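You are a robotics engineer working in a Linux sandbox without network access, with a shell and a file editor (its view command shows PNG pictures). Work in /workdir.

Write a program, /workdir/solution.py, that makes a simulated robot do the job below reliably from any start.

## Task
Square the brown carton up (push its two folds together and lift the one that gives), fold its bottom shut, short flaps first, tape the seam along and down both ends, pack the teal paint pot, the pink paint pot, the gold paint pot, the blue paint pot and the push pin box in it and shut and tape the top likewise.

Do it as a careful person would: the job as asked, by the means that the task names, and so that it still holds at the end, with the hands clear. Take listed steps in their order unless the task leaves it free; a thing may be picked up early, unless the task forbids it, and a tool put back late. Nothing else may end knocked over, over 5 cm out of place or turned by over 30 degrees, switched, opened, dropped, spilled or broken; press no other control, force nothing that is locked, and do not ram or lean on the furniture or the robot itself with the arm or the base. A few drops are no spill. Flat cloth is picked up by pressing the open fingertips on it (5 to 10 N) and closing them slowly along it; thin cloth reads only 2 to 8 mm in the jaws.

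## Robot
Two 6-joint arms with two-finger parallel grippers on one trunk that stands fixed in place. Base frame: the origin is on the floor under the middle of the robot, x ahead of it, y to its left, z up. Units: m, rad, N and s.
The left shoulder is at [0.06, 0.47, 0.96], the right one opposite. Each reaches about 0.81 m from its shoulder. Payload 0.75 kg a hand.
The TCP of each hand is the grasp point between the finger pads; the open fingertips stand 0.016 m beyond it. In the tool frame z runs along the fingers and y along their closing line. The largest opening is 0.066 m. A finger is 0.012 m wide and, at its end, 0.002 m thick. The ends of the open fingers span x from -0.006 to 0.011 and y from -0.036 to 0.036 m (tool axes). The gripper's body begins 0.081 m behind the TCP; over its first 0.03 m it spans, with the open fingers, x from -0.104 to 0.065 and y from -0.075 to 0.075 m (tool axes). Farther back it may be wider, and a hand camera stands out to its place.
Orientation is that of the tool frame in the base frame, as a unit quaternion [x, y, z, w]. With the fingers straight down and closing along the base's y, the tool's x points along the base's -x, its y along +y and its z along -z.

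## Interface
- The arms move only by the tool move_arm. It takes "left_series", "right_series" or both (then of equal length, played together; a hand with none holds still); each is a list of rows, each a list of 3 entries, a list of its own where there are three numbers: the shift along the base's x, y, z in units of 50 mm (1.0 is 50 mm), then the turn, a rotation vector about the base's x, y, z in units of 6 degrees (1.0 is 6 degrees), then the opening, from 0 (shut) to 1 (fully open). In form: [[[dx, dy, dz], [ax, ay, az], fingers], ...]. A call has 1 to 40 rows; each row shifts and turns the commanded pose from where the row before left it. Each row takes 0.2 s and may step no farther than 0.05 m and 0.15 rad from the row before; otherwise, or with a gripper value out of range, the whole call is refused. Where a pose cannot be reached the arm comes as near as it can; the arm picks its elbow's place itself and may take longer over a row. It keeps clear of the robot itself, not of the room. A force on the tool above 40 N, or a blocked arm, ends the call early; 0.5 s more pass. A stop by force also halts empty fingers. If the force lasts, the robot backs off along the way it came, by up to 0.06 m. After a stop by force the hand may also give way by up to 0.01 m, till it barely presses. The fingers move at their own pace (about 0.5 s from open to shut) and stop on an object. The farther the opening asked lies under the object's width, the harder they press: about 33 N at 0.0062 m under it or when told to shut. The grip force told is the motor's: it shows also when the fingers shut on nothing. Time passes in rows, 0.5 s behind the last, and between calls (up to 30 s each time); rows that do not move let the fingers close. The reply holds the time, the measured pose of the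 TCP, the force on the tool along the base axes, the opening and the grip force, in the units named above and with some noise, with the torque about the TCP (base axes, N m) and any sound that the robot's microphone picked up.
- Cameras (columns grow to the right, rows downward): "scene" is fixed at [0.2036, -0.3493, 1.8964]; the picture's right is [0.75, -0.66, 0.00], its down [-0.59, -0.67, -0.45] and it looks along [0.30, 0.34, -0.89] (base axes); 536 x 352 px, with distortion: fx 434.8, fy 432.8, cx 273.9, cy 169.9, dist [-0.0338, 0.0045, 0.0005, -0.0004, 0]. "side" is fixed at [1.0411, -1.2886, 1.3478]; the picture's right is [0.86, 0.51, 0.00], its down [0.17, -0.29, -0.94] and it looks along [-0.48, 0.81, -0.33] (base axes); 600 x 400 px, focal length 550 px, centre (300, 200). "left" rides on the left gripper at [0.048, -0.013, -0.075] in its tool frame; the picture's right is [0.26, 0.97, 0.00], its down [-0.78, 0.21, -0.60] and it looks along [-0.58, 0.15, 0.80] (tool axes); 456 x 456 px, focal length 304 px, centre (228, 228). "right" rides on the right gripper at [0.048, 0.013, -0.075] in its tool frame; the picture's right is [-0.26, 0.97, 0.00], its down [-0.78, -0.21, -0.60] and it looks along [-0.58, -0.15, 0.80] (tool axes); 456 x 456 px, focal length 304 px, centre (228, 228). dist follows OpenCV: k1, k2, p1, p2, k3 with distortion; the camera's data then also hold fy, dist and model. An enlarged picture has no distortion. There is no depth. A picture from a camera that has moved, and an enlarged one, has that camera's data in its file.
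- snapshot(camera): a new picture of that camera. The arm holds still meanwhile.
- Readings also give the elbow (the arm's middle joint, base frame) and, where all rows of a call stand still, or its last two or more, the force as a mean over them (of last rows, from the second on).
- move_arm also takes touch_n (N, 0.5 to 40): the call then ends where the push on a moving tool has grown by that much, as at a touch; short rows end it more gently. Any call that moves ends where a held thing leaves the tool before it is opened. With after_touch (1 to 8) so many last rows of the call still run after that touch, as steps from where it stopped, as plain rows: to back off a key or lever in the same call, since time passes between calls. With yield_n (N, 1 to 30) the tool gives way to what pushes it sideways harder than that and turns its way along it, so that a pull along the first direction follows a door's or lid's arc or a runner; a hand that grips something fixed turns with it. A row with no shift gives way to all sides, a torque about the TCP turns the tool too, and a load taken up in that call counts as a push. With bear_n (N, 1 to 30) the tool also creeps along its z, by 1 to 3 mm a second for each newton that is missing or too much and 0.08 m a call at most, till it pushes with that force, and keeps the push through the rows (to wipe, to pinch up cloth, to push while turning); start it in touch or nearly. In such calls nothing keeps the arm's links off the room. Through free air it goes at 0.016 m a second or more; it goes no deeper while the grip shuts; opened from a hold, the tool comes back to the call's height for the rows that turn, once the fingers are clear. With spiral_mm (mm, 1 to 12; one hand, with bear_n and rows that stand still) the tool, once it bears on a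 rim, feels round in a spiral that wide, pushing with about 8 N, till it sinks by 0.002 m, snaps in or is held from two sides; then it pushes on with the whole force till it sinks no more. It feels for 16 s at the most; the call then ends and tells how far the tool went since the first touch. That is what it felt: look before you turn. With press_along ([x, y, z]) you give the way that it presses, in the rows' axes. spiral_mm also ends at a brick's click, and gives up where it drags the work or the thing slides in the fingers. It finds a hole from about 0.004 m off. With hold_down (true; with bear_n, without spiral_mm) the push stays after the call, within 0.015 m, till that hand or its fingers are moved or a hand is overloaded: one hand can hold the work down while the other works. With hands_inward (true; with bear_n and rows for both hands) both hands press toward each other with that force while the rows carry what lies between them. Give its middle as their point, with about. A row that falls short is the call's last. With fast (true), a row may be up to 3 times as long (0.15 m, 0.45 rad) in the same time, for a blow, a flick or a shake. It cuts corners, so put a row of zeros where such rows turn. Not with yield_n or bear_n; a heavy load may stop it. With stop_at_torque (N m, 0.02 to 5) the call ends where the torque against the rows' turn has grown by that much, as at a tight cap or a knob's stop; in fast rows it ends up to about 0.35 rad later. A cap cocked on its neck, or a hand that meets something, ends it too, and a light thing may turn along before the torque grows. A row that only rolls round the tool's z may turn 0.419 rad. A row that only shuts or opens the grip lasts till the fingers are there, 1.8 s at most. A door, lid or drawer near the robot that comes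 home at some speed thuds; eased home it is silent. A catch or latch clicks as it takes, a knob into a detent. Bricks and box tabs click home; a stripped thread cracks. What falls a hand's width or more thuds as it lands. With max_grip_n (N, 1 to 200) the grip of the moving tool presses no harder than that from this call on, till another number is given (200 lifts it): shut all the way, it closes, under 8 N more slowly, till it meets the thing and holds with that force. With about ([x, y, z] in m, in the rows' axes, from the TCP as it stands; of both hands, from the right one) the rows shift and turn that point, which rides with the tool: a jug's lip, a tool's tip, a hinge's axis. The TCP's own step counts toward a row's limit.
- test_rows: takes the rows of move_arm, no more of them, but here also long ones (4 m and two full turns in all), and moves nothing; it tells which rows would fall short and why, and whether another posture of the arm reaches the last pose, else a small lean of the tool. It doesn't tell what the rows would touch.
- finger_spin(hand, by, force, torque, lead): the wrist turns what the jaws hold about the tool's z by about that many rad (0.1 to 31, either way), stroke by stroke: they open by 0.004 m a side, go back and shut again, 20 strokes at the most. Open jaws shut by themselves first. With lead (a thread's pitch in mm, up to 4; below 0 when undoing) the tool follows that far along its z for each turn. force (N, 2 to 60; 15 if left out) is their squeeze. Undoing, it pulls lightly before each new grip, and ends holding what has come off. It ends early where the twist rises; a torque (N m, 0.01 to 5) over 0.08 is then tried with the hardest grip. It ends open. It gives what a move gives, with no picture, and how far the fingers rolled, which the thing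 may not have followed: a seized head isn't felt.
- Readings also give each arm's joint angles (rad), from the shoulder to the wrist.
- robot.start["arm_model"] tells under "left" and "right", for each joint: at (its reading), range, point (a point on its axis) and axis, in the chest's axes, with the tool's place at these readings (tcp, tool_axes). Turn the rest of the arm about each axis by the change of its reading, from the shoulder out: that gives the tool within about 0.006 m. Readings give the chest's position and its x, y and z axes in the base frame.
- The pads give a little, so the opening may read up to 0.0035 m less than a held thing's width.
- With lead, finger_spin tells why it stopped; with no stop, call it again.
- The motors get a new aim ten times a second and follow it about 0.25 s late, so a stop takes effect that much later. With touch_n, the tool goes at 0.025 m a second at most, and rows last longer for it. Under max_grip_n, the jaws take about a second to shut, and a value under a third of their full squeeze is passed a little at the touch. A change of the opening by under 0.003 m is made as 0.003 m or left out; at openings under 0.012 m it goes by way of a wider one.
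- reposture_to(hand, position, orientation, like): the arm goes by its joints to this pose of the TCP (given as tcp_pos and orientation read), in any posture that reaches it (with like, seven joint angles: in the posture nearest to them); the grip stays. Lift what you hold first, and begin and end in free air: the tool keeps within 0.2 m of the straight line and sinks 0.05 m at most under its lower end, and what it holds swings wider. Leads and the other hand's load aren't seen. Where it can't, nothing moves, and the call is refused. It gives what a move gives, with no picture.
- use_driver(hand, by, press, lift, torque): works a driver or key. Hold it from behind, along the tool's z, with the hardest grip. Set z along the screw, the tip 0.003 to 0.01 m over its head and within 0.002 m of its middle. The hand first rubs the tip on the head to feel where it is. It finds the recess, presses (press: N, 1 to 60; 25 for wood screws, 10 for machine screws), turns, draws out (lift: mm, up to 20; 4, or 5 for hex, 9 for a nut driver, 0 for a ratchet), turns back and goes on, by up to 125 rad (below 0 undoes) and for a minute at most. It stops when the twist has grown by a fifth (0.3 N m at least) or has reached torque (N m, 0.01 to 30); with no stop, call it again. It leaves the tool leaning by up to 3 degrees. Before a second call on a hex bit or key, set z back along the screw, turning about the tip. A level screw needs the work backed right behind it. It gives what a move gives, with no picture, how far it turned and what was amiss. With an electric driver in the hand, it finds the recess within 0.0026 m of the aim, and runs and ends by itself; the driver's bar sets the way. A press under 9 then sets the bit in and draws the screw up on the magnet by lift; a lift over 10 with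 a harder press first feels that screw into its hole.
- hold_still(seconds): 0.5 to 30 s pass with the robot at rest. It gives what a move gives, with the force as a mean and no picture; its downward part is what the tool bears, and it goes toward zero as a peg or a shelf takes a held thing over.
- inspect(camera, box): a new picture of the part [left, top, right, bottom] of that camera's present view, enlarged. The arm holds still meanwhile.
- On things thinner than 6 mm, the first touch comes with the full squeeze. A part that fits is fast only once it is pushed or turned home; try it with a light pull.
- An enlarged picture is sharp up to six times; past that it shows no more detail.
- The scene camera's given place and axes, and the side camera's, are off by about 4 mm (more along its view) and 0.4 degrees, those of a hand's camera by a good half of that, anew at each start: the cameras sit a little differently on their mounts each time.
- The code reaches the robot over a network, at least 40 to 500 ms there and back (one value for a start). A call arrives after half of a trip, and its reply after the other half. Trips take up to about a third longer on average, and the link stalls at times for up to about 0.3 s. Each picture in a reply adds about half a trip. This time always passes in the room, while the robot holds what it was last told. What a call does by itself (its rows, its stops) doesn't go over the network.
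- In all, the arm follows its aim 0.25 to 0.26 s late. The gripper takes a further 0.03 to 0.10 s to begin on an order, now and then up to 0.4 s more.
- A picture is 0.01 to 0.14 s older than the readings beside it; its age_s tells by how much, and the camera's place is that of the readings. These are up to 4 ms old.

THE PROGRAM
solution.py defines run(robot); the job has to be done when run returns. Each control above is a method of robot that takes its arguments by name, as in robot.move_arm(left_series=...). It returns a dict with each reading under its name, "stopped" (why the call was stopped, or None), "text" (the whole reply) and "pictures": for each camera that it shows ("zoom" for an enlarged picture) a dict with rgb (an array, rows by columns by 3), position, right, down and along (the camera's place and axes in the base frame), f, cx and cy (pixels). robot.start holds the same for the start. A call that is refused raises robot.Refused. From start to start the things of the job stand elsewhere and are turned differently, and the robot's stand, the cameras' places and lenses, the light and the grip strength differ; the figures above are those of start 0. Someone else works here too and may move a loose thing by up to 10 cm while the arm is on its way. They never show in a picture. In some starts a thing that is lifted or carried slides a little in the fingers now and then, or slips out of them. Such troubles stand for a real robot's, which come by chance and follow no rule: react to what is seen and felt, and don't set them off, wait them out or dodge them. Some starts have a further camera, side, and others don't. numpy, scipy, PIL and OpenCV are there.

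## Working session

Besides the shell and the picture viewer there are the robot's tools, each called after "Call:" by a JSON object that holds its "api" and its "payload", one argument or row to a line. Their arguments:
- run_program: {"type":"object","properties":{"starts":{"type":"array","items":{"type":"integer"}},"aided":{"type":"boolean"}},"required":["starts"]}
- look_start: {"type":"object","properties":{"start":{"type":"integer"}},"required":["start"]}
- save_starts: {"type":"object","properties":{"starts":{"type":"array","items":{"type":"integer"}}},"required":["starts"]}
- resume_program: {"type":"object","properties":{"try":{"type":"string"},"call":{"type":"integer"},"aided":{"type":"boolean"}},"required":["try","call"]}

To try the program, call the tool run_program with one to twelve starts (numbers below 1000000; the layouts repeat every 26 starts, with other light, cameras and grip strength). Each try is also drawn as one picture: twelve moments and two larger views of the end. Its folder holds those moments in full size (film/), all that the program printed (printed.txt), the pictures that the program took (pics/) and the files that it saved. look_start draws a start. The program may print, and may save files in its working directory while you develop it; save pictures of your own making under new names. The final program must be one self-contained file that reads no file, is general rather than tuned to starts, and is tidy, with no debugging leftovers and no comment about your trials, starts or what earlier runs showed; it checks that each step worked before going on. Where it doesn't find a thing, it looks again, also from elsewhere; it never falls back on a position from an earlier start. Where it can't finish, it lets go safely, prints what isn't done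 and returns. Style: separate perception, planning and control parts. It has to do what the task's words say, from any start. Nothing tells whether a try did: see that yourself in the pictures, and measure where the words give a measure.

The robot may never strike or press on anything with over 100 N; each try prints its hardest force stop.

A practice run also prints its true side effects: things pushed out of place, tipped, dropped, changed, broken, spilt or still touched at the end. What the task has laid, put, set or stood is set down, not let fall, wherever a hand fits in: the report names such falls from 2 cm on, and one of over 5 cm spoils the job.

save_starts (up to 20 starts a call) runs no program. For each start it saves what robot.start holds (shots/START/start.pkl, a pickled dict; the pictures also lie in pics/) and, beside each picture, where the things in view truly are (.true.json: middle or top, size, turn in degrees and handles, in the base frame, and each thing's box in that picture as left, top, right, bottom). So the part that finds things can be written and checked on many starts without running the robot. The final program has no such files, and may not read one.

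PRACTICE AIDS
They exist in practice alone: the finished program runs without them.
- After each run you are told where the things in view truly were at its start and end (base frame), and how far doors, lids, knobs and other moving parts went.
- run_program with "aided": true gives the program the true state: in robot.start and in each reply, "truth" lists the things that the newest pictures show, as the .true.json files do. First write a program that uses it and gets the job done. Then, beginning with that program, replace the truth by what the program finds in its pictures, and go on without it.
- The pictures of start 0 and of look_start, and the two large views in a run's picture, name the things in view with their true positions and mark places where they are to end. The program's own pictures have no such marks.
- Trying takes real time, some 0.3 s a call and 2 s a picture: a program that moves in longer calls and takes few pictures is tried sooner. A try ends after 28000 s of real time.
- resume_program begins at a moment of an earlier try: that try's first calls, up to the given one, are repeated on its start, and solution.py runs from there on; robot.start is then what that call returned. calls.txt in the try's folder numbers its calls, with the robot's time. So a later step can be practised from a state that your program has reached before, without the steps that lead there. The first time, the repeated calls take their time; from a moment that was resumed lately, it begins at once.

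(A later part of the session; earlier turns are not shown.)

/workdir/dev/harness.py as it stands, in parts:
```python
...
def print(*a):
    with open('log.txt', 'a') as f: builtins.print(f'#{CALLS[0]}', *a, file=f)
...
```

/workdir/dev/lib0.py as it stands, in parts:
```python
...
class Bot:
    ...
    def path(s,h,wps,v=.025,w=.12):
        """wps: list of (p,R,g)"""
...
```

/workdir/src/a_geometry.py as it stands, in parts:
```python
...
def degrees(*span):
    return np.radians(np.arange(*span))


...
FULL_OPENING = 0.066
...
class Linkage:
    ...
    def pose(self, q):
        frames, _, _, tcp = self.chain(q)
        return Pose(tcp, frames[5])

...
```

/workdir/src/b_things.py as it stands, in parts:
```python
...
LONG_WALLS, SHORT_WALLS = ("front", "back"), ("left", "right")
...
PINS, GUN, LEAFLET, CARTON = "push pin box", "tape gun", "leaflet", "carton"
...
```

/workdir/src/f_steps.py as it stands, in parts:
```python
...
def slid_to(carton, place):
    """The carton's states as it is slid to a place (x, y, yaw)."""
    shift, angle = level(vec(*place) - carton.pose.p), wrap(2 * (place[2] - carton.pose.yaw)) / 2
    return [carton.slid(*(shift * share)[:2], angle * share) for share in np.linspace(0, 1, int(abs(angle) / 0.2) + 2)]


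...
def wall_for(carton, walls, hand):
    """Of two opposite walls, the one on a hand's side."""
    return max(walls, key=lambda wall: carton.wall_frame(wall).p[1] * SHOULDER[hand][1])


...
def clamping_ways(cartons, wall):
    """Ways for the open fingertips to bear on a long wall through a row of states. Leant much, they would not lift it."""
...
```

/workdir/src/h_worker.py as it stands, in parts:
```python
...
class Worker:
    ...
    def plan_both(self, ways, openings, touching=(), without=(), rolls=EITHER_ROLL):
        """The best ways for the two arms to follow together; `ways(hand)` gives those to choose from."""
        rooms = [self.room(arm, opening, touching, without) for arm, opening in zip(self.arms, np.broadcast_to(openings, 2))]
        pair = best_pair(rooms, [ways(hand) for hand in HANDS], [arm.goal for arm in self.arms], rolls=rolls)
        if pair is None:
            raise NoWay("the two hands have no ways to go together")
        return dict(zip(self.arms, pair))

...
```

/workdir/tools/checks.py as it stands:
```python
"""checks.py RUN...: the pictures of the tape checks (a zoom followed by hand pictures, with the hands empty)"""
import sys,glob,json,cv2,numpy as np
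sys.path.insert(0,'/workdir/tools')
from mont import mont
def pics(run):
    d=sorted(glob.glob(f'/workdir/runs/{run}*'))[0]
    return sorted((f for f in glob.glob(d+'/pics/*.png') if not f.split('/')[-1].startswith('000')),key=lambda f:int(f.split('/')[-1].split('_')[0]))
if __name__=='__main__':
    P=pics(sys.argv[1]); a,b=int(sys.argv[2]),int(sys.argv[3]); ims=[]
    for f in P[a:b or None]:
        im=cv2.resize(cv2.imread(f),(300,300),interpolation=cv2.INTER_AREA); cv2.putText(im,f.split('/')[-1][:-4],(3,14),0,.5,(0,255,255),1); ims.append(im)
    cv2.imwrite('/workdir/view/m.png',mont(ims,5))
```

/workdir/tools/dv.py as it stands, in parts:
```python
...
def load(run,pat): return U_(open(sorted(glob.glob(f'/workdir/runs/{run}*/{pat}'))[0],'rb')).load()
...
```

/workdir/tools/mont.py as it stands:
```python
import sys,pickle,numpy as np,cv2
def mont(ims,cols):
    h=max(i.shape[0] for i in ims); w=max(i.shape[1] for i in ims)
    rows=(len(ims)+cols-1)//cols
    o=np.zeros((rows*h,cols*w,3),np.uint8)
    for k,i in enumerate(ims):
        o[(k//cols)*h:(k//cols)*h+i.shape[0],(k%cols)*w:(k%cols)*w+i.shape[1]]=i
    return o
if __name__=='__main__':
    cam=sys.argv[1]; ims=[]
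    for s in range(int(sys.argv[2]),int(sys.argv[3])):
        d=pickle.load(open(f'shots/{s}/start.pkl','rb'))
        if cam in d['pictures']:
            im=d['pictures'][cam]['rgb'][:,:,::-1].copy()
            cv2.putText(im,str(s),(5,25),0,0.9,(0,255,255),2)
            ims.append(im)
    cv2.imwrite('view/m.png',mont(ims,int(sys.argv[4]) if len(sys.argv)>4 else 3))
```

```bash
cd /workdir && cat > tools/turn.py <<'E'
from dv import *
for run,tag in (('157_start132','done'),('157_start132','btaped')):
  job,T=load(run,f'cp_{tag}_*'); c0=job.carton
  print(tag,c0.pose.p,math.degrees(c0.pose.yaw))
  for place in ((.422,-.052),(.42,-.02),(.40,0),(.45,0)):
    for walls in (LONG_WALLS,SHORT_WALLS):
      row=''
      for a in range(-70,71,10):
        yaw=rad(a)+(np.pi/2)*(walls==SHORT_WALLS)
        c=slid_to(c0,(*place,yaw))[-1]
        try:
            job.plan_both(lambda hand: clamping_ways([c,c],wall_for(c,walls,hand)),FULL_OPENING,without=[CARTON]); row+=f'{a:4d}'
        except NoWay: row+='   .'
      print(place,walls[0][0],row)
E
time python3 tools/turn.py; sed -n 1,110p src/e_planning.py
```

```text
done [ 0.43  -0.047  0.79 ] 151.081812418579
(0.422, -0.052) f    .   .   .   . -30 -20 -10   0  10  20  30  40   .   .   .
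(0.422, -0.052) l    .   .   .   . -30 -20 -10   0  10  20  30  40   .   .   .
(0.42, -0.02) f    .   .   . -40 -30 -20 -10   0  10  20  30  40   .   .   .
(0.42, -0.02) l    .   .   . -40 -30 -20 -10   0  10  20  30  40   .   .   .
(0.4, 0) f    .   .   . -40 -30 -20 -10   0  10  20  30  40   .   .   .
(0.4, 0) l    .   .   .   . -30 -20 -10   0  10  20  30  40   .   .   .
(0.45, 0) f    .   .   .   . -30 -20 -10   0  10  20  30   .   .   .   .
(0.45, 0) l    .   .   .   . -30 -20 -10   0  10  20  30   .   .   .   .
btaped [ 0.441 -0.06   0.864] -30.950057009461602
(0.422, -0.052) f    .   .   .   . -30 -20 -10   0  10  20  30  40  50   .   .
(0.422, -0.052) l    .   .   .   . -30 -20 -10   0  10  20  30  40   .   .   .
(0.42, -0.02) f    .   .   . -40 -30 -20 -10   0  10  20  30  40   .   .   .
(0.42, -0.02) l    .   .   .   . -30 -20 -10   0  10  20  30  40   .   .   .
(0.4, 0) f    .   .   . -40 -30 -20 -10   0  10  20  30  40  50   .   .
(0.4, 0) l    .   .   . -40 -30 -20 -10   0  10  20  30  40   .   .   .
(0.45, 0) f    .   .   .   . -30 -20 -10   0  10  20  30  40   .   .   .
(0.45, 0) l    .   .   .   . -30 -20 -10   0  10  20  30  40   .   .   .


# ======================================================================================
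# Planning: where an arm may go
# ======================================================================================

def between(start, end, step=0.02, step_angle=0.1):
    """Poses on the straight way from one pose (left out) to another."""
    gap = start.gap_to(end)
    count = max(1, math.ceil(max(np.linalg.norm(gap[:3]) / step, np.linalg.norm(gap[3:]) / step_angle) - 1e-6))
    return [start.moved(gap * (i + 1) / count) for i in range(count)]


def through(poses, step=0.02, step_angle=0.1):
    """Poses on the straight ways through a row of poses."""
    return [poses[0]] + [p for a, b in zip(poses, poses[1:]) for p in between(a, b, step, step_angle)]


def ball_gap(one, other):
    """The least distance between two sets of balls (middles, radii); the middles may have leading axes."""
    squares = ((one[0] ** 2).sum(-1)[..., :, None] + (other[0] ** 2).sum(-1)[..., None, :]
               - 2 * one[0] @ np.swapaxes(other[0], -1, -2))
    return (np.sqrt(np.maximum(squares, 0)) - one[1][:, None] - other[1]).min((-1, -2))


class World:
    """What is known of the table and the things on it."""

    def __init__(self):
        self.table, self.things, self.packed = USUAL_TABLE, {}, set()

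    def __getitem__(self, name):
        return self.things[name]

    def put(self, thing):
        """Notes where a thing is. What is packed goes along with the carton."""
        for name in self.packed if thing.name == CARTON else ():
            self.things[name] = self[name].changed(thing.pose @ self[CARTON].pose.inverse() @ self[name].pose)
        self.things[thing.name] = thing
        return thing

    def boxes(self, *without):
        table = Box.between("table", Pose(), (0.1, -1, self.table - 0.2), (1.2, 1, self.table))
        return [DECK, table] + [box for name, thing in self.things.items() if name not in without
                                for box in thing.boxes() if box.name not in without]


class Room:
    """What one arm, with its opening and its load, has to keep clear of.

    The fingers and the load may meet the boxes whose names are in `touching`.
    """

    def __init__(self, linkage, opening, boxes, other_arm=None, load=NO_LOAD, touching=()):
        self.linkage, self.opening, self.load, self.other_arm = linkage, opening, load, other_arm
        self.boxes = Boxes(boxes)
        self.touched = np.array([box.name in touching for box in self.boxes.list], bool)

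    def carrying(self, load):
        room = copy.copy(self)
        room.load = load
        return room

    def balls(self, q):
        return self.linkage.balls(q, self.opening, self.load)

    def clearance(self, q):
        """The least gap at each set of joint readings."""
        middles, radii = self.balls(q)
        gaps = self.boxes.distance(middles) - radii[:, None]
        gaps[..., :FINGER_BALLS + len(self.load), self.touched] = np.inf
        least = gaps.min((-1, -2))
        hand, upper = FINGER_BALLS + len(self.load) + len(PALM_BALLS), len(UPPER_ARM_BALLS)
        least = np.minimum(least, ball_gap((middles[..., :hand, :], radii[:hand]), (middles[..., -upper:, :], radii[-upper:])))
        if self.other_arm is not None:
            least = np.minimum(least, ball_gap((middles, radii), self.other_arm) - 0.005)
        return least


class Route:
    """A search for a clear way between two sets of joint angles."""

    WEIGHT = vec(1.0, 1.0, 0.8, 0.45, 0.45, 0.3)

    def __init__(self, room, start, goal, margin=0.035):
        self.room, self.start, self.goal, self.margin = room, start, goal, margin
        self.ends = [(q, float(room.clearance(q)) - 0.002) for q in (start, goal)]
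        self.random = np.random.default_rng(0)

    @staticmethod
    def span(a, b):
        return np.linalg.norm((a - b) * Route.WEIGHT, axis=-1)

    def is_clear(self, a, b):
        """Near the two ends less than the full margin will do, as they may lie close to things."""
        q = np.linspace(a, b, int(self.span(a, b) / 0.035) + 2)
        needed = np.minimum.reduce([np.full(len(q), self.margin)] + [gap + 0.06 * self.span(q, end) for end, gap in self.ends])
        return all(np.all(self.room.clearance(q[k::3]) >= needed[k::3]) for k in range(min(3, len(q))))

    def find(self):
        if self.is_clear(self.start, self.goal):
            return [self.start, self.goal]
        trees = [[(self.start, None)], [(self.goal, None)]]
        low = np.maximum(np.minimum(self.start, self.goal) - 0.7, SAFE_LOW)
        high = np.minimum(np.maximum(self.start, self.goal) + 0.7, SAFE_HIGH)
        for attempt in range(1500):
            growing, waiting = trees[attempt % 2], trees[1 - attempt % 2]
            if not self.grow(growing, self.random.uniform(low, high), self.random.uniform(0.08, 0.5)):
                continue
            if self.grow(waiting, growing[-1][0], np.inf):
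real	0m26.950s
user	0m25.545s
sys	0m0.226s
```

```bash
cd /workdir && python3 - <<'E'
import sys; sys.path.insert(0,'tools')
from checks import *
P=pics('156_start134'); i=[k for k,f in enumerate(P) if f.split('/')[-1].startswith('1056')][0]; print(i)
ims=[]
for f in P[i:i+18]:
    im=cv2.resize(cv2.imread(f),(270,270),interpolation=cv2.INTER_AREA); cv2.putText(im,f.split('/')[-1][:-4],(3,14),0,.5,(0,255,255),1); ims.append(im)
cv2.imwrite('view/m.png',mont(ims,6))
E
```

```text
273
```

View /workdir/view/m.png

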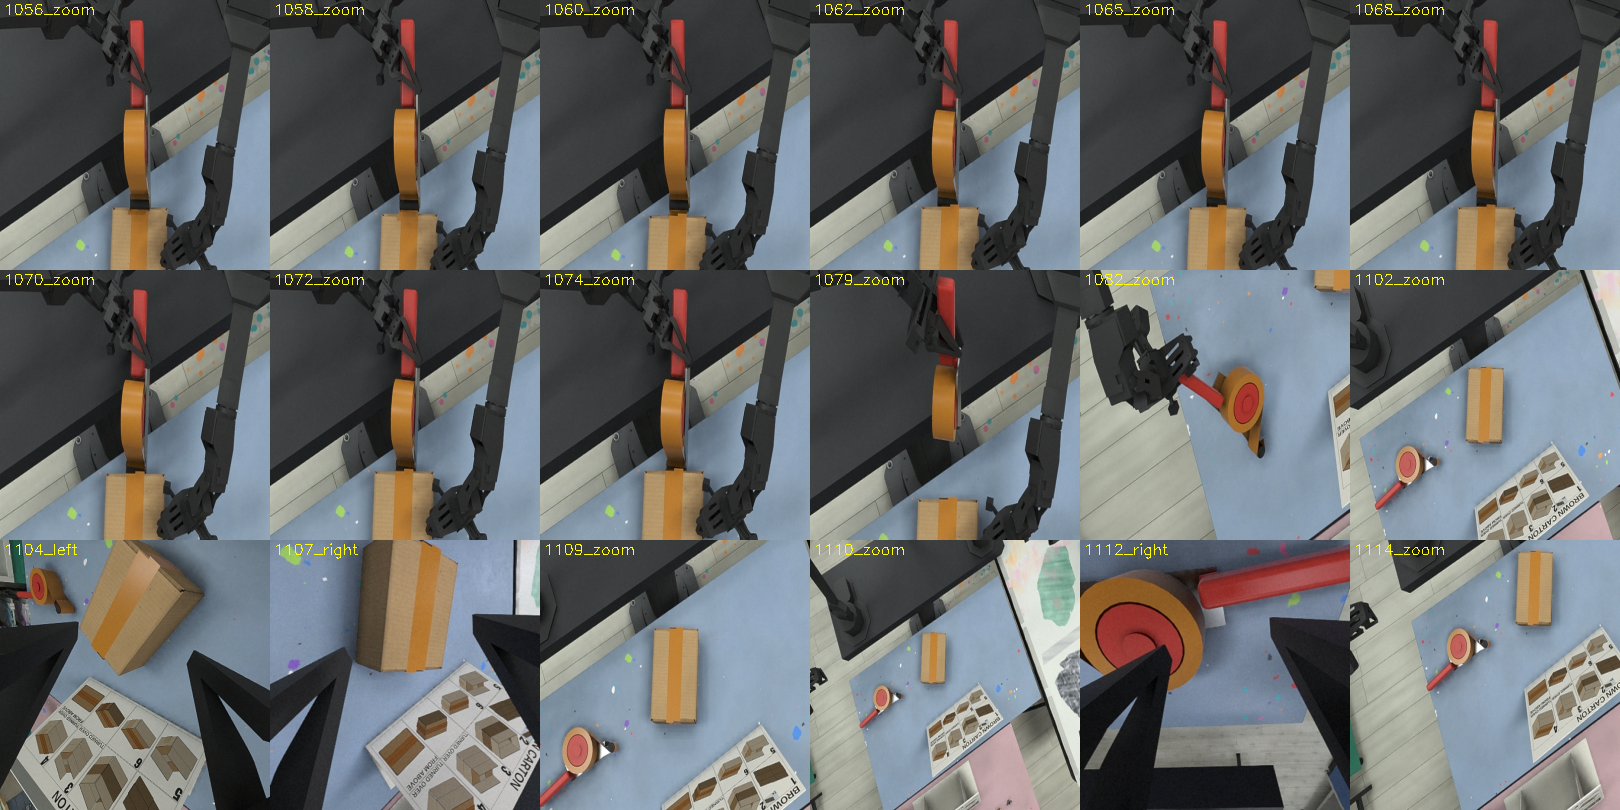

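```bash
cd /workdir && ls runs/156_start134/film; awk '$1>=1020 && $1<=1066' runs/156_start134/calls.txt | awk '{printf "%s:%s:%s  ",$1,$2,substr($4,1,4)}'; echo; ls runs/156_start134/pics | grep png | awk -F_ '$1>=1070 && $1<=1125' | tr '\n' ' '; python3 - <<'E'
import cv2,sys
sys.path.insert(0,'/workdir/tools')
from mont import mont
d='/workdir/runs/156_start134/pics/'
cv2.imwrite('/workdir/view/m.png',mont([cv2.resize(cv2.imread(d+f+'_zoom.png'),(520,520)) for f in ('1079','1082','1109')],3))
E
```

```text
00_0s.png
01_67s.png
02_127s.png
03_205s.png
04_322s.png
05_511s.png
06_799s.png
07_984s.png
08_1218s.png
09_1515s.png
10_1866s.png
11_2293s.png
1020:1937.7:move  1021:1939.3:move  1022:1940.7:move  1023:1942.4:move  1024:1944.1:move  1025:1946.3:move  1026:1951.9:move  1027:1957.7:move  1028:1958.7:repo  1029:1959.6:repo  1030:1961.3:move  1031:1962.7:move  1032:1964.3:move  1033:1965.5:move  1034:1967.3:move  1035:1969.2:move  1036:1972.8:move  1037:1973.1:insp  1038:1978.4:move  1039:1978.7:snap  1040:1983.7:move  1041:1987.6:move  1042:1988.0:snap  1043:1992.0:move  1044:1992.3:insp  1045:2000.2:insp  1046:2008.8:move  1047:2009.1:snap  1048:2017.7:move  1049:2018.0:insp  1050:2018.8:insp  1051:2022.3:move  1052:2022.7:snap  1053:2028.3:move  1054:2028.6:snap  1055:2029.8:move  1056:2030.8:move  1057:2033.5:move  1058:2034.9:move  1059:2035.9:move  1060:2036.9:move  1061:2037.9:move  1062:2038.9:move  1063:2040.0:move  1064:2041.0:move  1065:2042.0:move  1066:2043.0:move  
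1070_zoom.png 1072_zoom.png 1074_zoom.png 1079_zoom.png 1082_zoom.png 1102_zoom.png 1104_left.png 1107_right.png 1109_zoom.png 1110_zoom.png 1112_right.png 1114_zoom.png 1115_zoom.png 1117_right.png 1119_right.png 
```

View /workdir/view/m.png

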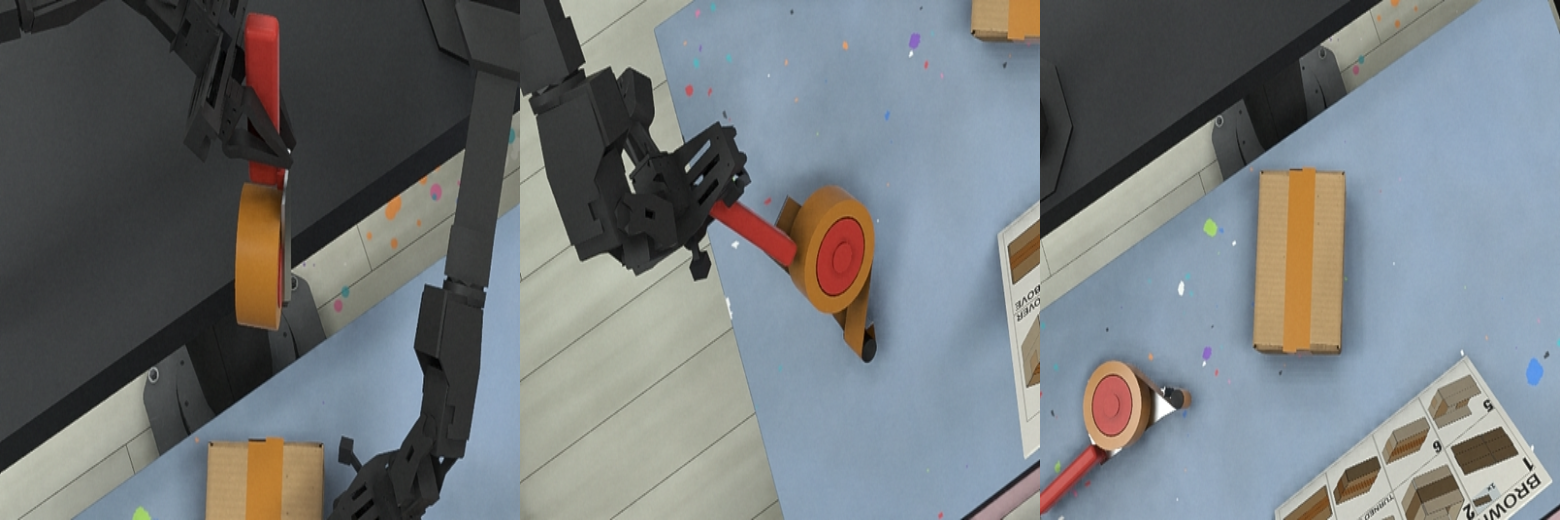

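```bash
cd /workdir && awk '$1>=1006 && $1<=1037' runs/156_start134/calls.txt | awk '{printf "%s:%.1f:%s  ",$1,$2-p,substr($4,1,4); p=$2}'; echo; awk '$1>=1140 && $1<=1173' runs/157_start134/calls.txt | awk '{printf "%s:%.1f:%s  ",$1,$2-p,substr($4,1,4); p=$2}'; echo; grep -n "put_back" -A4 runs/157_start134/log.txt | tail -7 | cut -c1-170; grep -h -A3 "> put_back" runs/15[27]_*/log.txt | grep "gun seen" | awk '{print $7,$8,$9,"rot",$11,$12,$13,"| est",$15,$16,$17,$19,$20,$21,$23,$24}' | awk 'NR%2==0' | sort -k6,6n | head -40
```

```text
1006:1905.7:insp  1007:1.5:move  1008:0.4:insp  1009:1.4:move  1010:0.4:insp  1011:1.7:move  1012:4.0:move  1013:1.6:move  1014:1.4:move  1015:0.3:insp  1016:10.1:move  1017:3.7:move  1018:0.4:insp  1019:2.4:move  1020:2.7:move  1021:1.6:move  1022:1.4:move  1023:1.7:move  1024:1.7:move  1025:2.2:move  1026:5.6:move  1027:5.8:move  1028:1.0:repo  1029:0.9:repo  1030:1.7:move  1031:1.4:move  1032:1.6:move  1033:1.2:move  1034:1.8:move  1035:1.9:move  1036:3.6:move  1037:0.3:insp  
1140:2168.5:move  1141:0.5:insp  1142:2.0:move  1143:0.3:insp  1144:1.9:move  1145:0.4:insp  1146:1.6:move  1147:0.4:insp  1148:1.8:move  1149:4.0:move  1150:1.7:move  1151:1.5:move  1152:0.3:insp  1153:10.5:move  1154:2.7:move  1155:0.3:insp  1156:3.3:move  1157:2.6:move  1158:1.2:move  1159:3.5:move  1160:1.3:move  1161:2.5:move  1162:0.4:snap  1163:6.9:move  1164:8.3:move  1165:0.3:insp  1166:0.7:insp  1167:6.7:move  1168:0.3:snap  1169:6.6:move  1170:0.3:insp  1171:7.4:move  1172:0.3:snap  1173:7.4:move  
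298-#999    redness 2.0 1.9 2.0 2.0 1.9 2.0 2.0 2.0 2.0 1.9 1.0 1.0 1.0 1.0 1.0 1.0
--
377:#1151 > put_back right | TRUE bB=90 bT=90 fT=90 lT=90 lW=89 rT=90 rW=89
378-#1152 gun seen None | hold -59.5 -21.6 -22.4 rot 5.2 -33.5 2.6 EST -55.9 -18.1 -23.9 rot 10.4 -29.7 3.0 fit 33 41
379-#1155 gun seen None | hold -59.4 -13.3 -20.9 rot 6.2 -41.2 0.3 EST -54.0 -18.8 -22.6 rot 9.7 -38.4 1.1 fit 73 121
380-#1166    redness 1.9 1.9 2.0 1.9 1.9 2.0 1.9 2.0 1.9 1.9 2.6 2.3 2.1 2.0 2.0 2.0
381-#1168    redness 1.9 2.0 1.9 2.0 2.0 1.9 2.0 2.0 1.9 2.0 1.8 1.8 1.8 1.8 1.8 1.9
-57.9 -23.8 -19.8 rot 5.3 -41.2 0.6 | est -59.4 -20.9 -19.0 5.5 -38.1 2.5 60 86
-59.4 -13.3 -20.9 rot 6.2 -41.2 0.3 | est -54.0 -18.8 -22.6 9.7 -38.4 1.1 73 121
-60.2 -15.9 -21.1 rot 4.1 -40.9 1.2 | est -57.6 -23.9 -15.8 6.9 -38.0 5.7 52 72
-54.0 -12.3 -15.4 rot 2.4 -40.8 1.0 | est -51.1 -18.6 -16.4 4.2 -36.2 1.7 71 97
-62.2 -19.4 -25.0 rot 2.0 -40.7 0.8 | est -57.6 -22.2 -22.4 3.0 -37.1 0.5 71 100
-61.1 -13.7 -21.8 rot 5.6 -40.4 -1.5 | est -53.6 -18.8 -22.1 5.4 -36.8 -1.6 71 103
-58.0 -18.1 -21.3 rot -2.1 -40.0 2.1 | est -58.3 -19.5 -27.4 2.0 -36.3 1.1 70 117
-62.5 -16.8 -23.9 rot 4.0 -40.0 -2.4 | est -58.1 -19.1 -24.2 3.3 -39.1 -2.4 76 94
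-56.9 -14.1 -22.7 rot 4.9 -39.8 -2.8 | est -54.2 -19.8 -19.6 9.5 -35.7 -1.2 72 119
-60.7 -21.5 -21.9 rot 2.7 -39.8 1.4 | est -59.4 -22.1 -28.9 3.3 -37.5 1.7 88 126
-61.6 -14.9 -25.2 rot 4.4 -39.8 2.0 | est -55.7 -18.0 -26.2 4.8 -39.1 1.6 53 68
-63.1 -21.1 -22.1 rot 3.3 -39.7 0.1 | est -59.5 -30.7 -26.4 7.2 -33.2 4.8 67 126
-64.4 -19.0 -27.5 rot -4.0 -39.7 -0.1 | est -61.6 -22.5 -25.3 -1.0 -36.4 1.5 74 98
-56.8 -21.8 -19.9 rot -1.6 -39.6 4.5 | est -61.2 -22.0 -23.2 -5.0 -41.2 5.9 20 24
-61.7 -13.5 -22.4 rot 7.1 -39.6 0.1 | est -53.2 -18.4 -25.8 6.1 -38.4 0.7 75 101
-63.9 -15.9 -27.5 rot 3.4 -39.3 -0.6 | est -54.2 -20.3 -24.6 -0.4 -37.5 2.9 61 79
-56.2 -19.0 -22.2 rot -3.6 -39.0 4.1 | est -57.6 -19.7 -27.9 -1.1 -32.6 1.3 72 114
-65.4 -13.2 -23.9 rot 5.7 -39.0 0.6 | est -60.1 -19.2 -24.6 6.1 -32.3 0.3 73 123
-52.9 -10.7 -21.1 rot 6.0 -38.9 1.0 | est -53.8 -19.7 -21.4 5.3 -37.1 3.0 74 116
-57.9 -12.7 -23.6 rot 6.5 -38.7 0.1 | est -51.9 -20.0 -22.3 5.8 -34.0 0.5 83 118
-60.8 -15.3 -24.2 rot 5.9 -38.7 1.0 | est -54.7 -16.5 -21.6 3.1 -37.1 2.0 64 82
-59.5 -8.0 -21.8 rot 7.6 -38.6 0.9 | est -55.2 -18.3 -23.6 7.1 -37.2 4.9 54 77
-60.5 -9.8 -23.5 rot 17.2 -38.2 -2.5 | est -57.0 -17.7 -26.0 7.2 -40.7 1.1 56 70
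-63.1 -17.9 -26.5 rot 6.0 -38.2 1.4 | est -58.1 -19.0 -25.0 0.8 -37.9 2.2 36 41
-70.3 -17.4 -28.5 rot 4.3 -38.1 -0.7 | est -57.9 -29.5 -22.6 4.4 -33.8 6.9 57 95
-59.7 -17.4 -23.3 rot -8.4 -37.5 6.3 | est -33.9 -23.6 -30.9 -7.4 -28.7 -5.3 15 72
-57.0 -16.9 -22.7 rot -0.3 -37.2 3.1 | est -65.3 -19.7 -25.5 -4.9 -38.8 4.7 58 84
-57.4 -13.8 -19.2 rot 4.4 -36.9 -0.8 | est -51.5 -18.3 -21.7 9.4 -34.2 -0.2 72 120
-64.3 -20.0 -32.6 rot -2.0 -35.3 3.2 | est -60.4 -21.5 -26.9 -2.5 -32.5 5.8 66 88
```

```bash
cd /workdir; ls; ls old | tail -8; wc -l src/*.py; cat tools/b.sh
```

```text
__pycache__
dev
old
pics
runs
shots
solution.py
src
start0
tools
view
src_131
src_137
src_138
src_146
src_149
src_155
src_156
src_v0
   280 src/a_geometry.py
   164 src/b_things.py
   192 src/c_vision.py
   162 src/d_finding.py
   220 src/e_planning.py
   349 src/f_steps.py
   251 src/g_control.py
   270 src/h_worker.py
   141 src/i_items.py
   616 src/j_job.py
    15 src/k_run.py
  2660 total
#!/bin/bash
# build a development version: b.sh trialfile
cd /workdir; cat src/*.py dev/harness.py dev/$1.py > solution.py; python3 -m py_compile solution.py && python3 -m pyflakes solution.py 2>/dev/null | grep -v redefinition; true
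```

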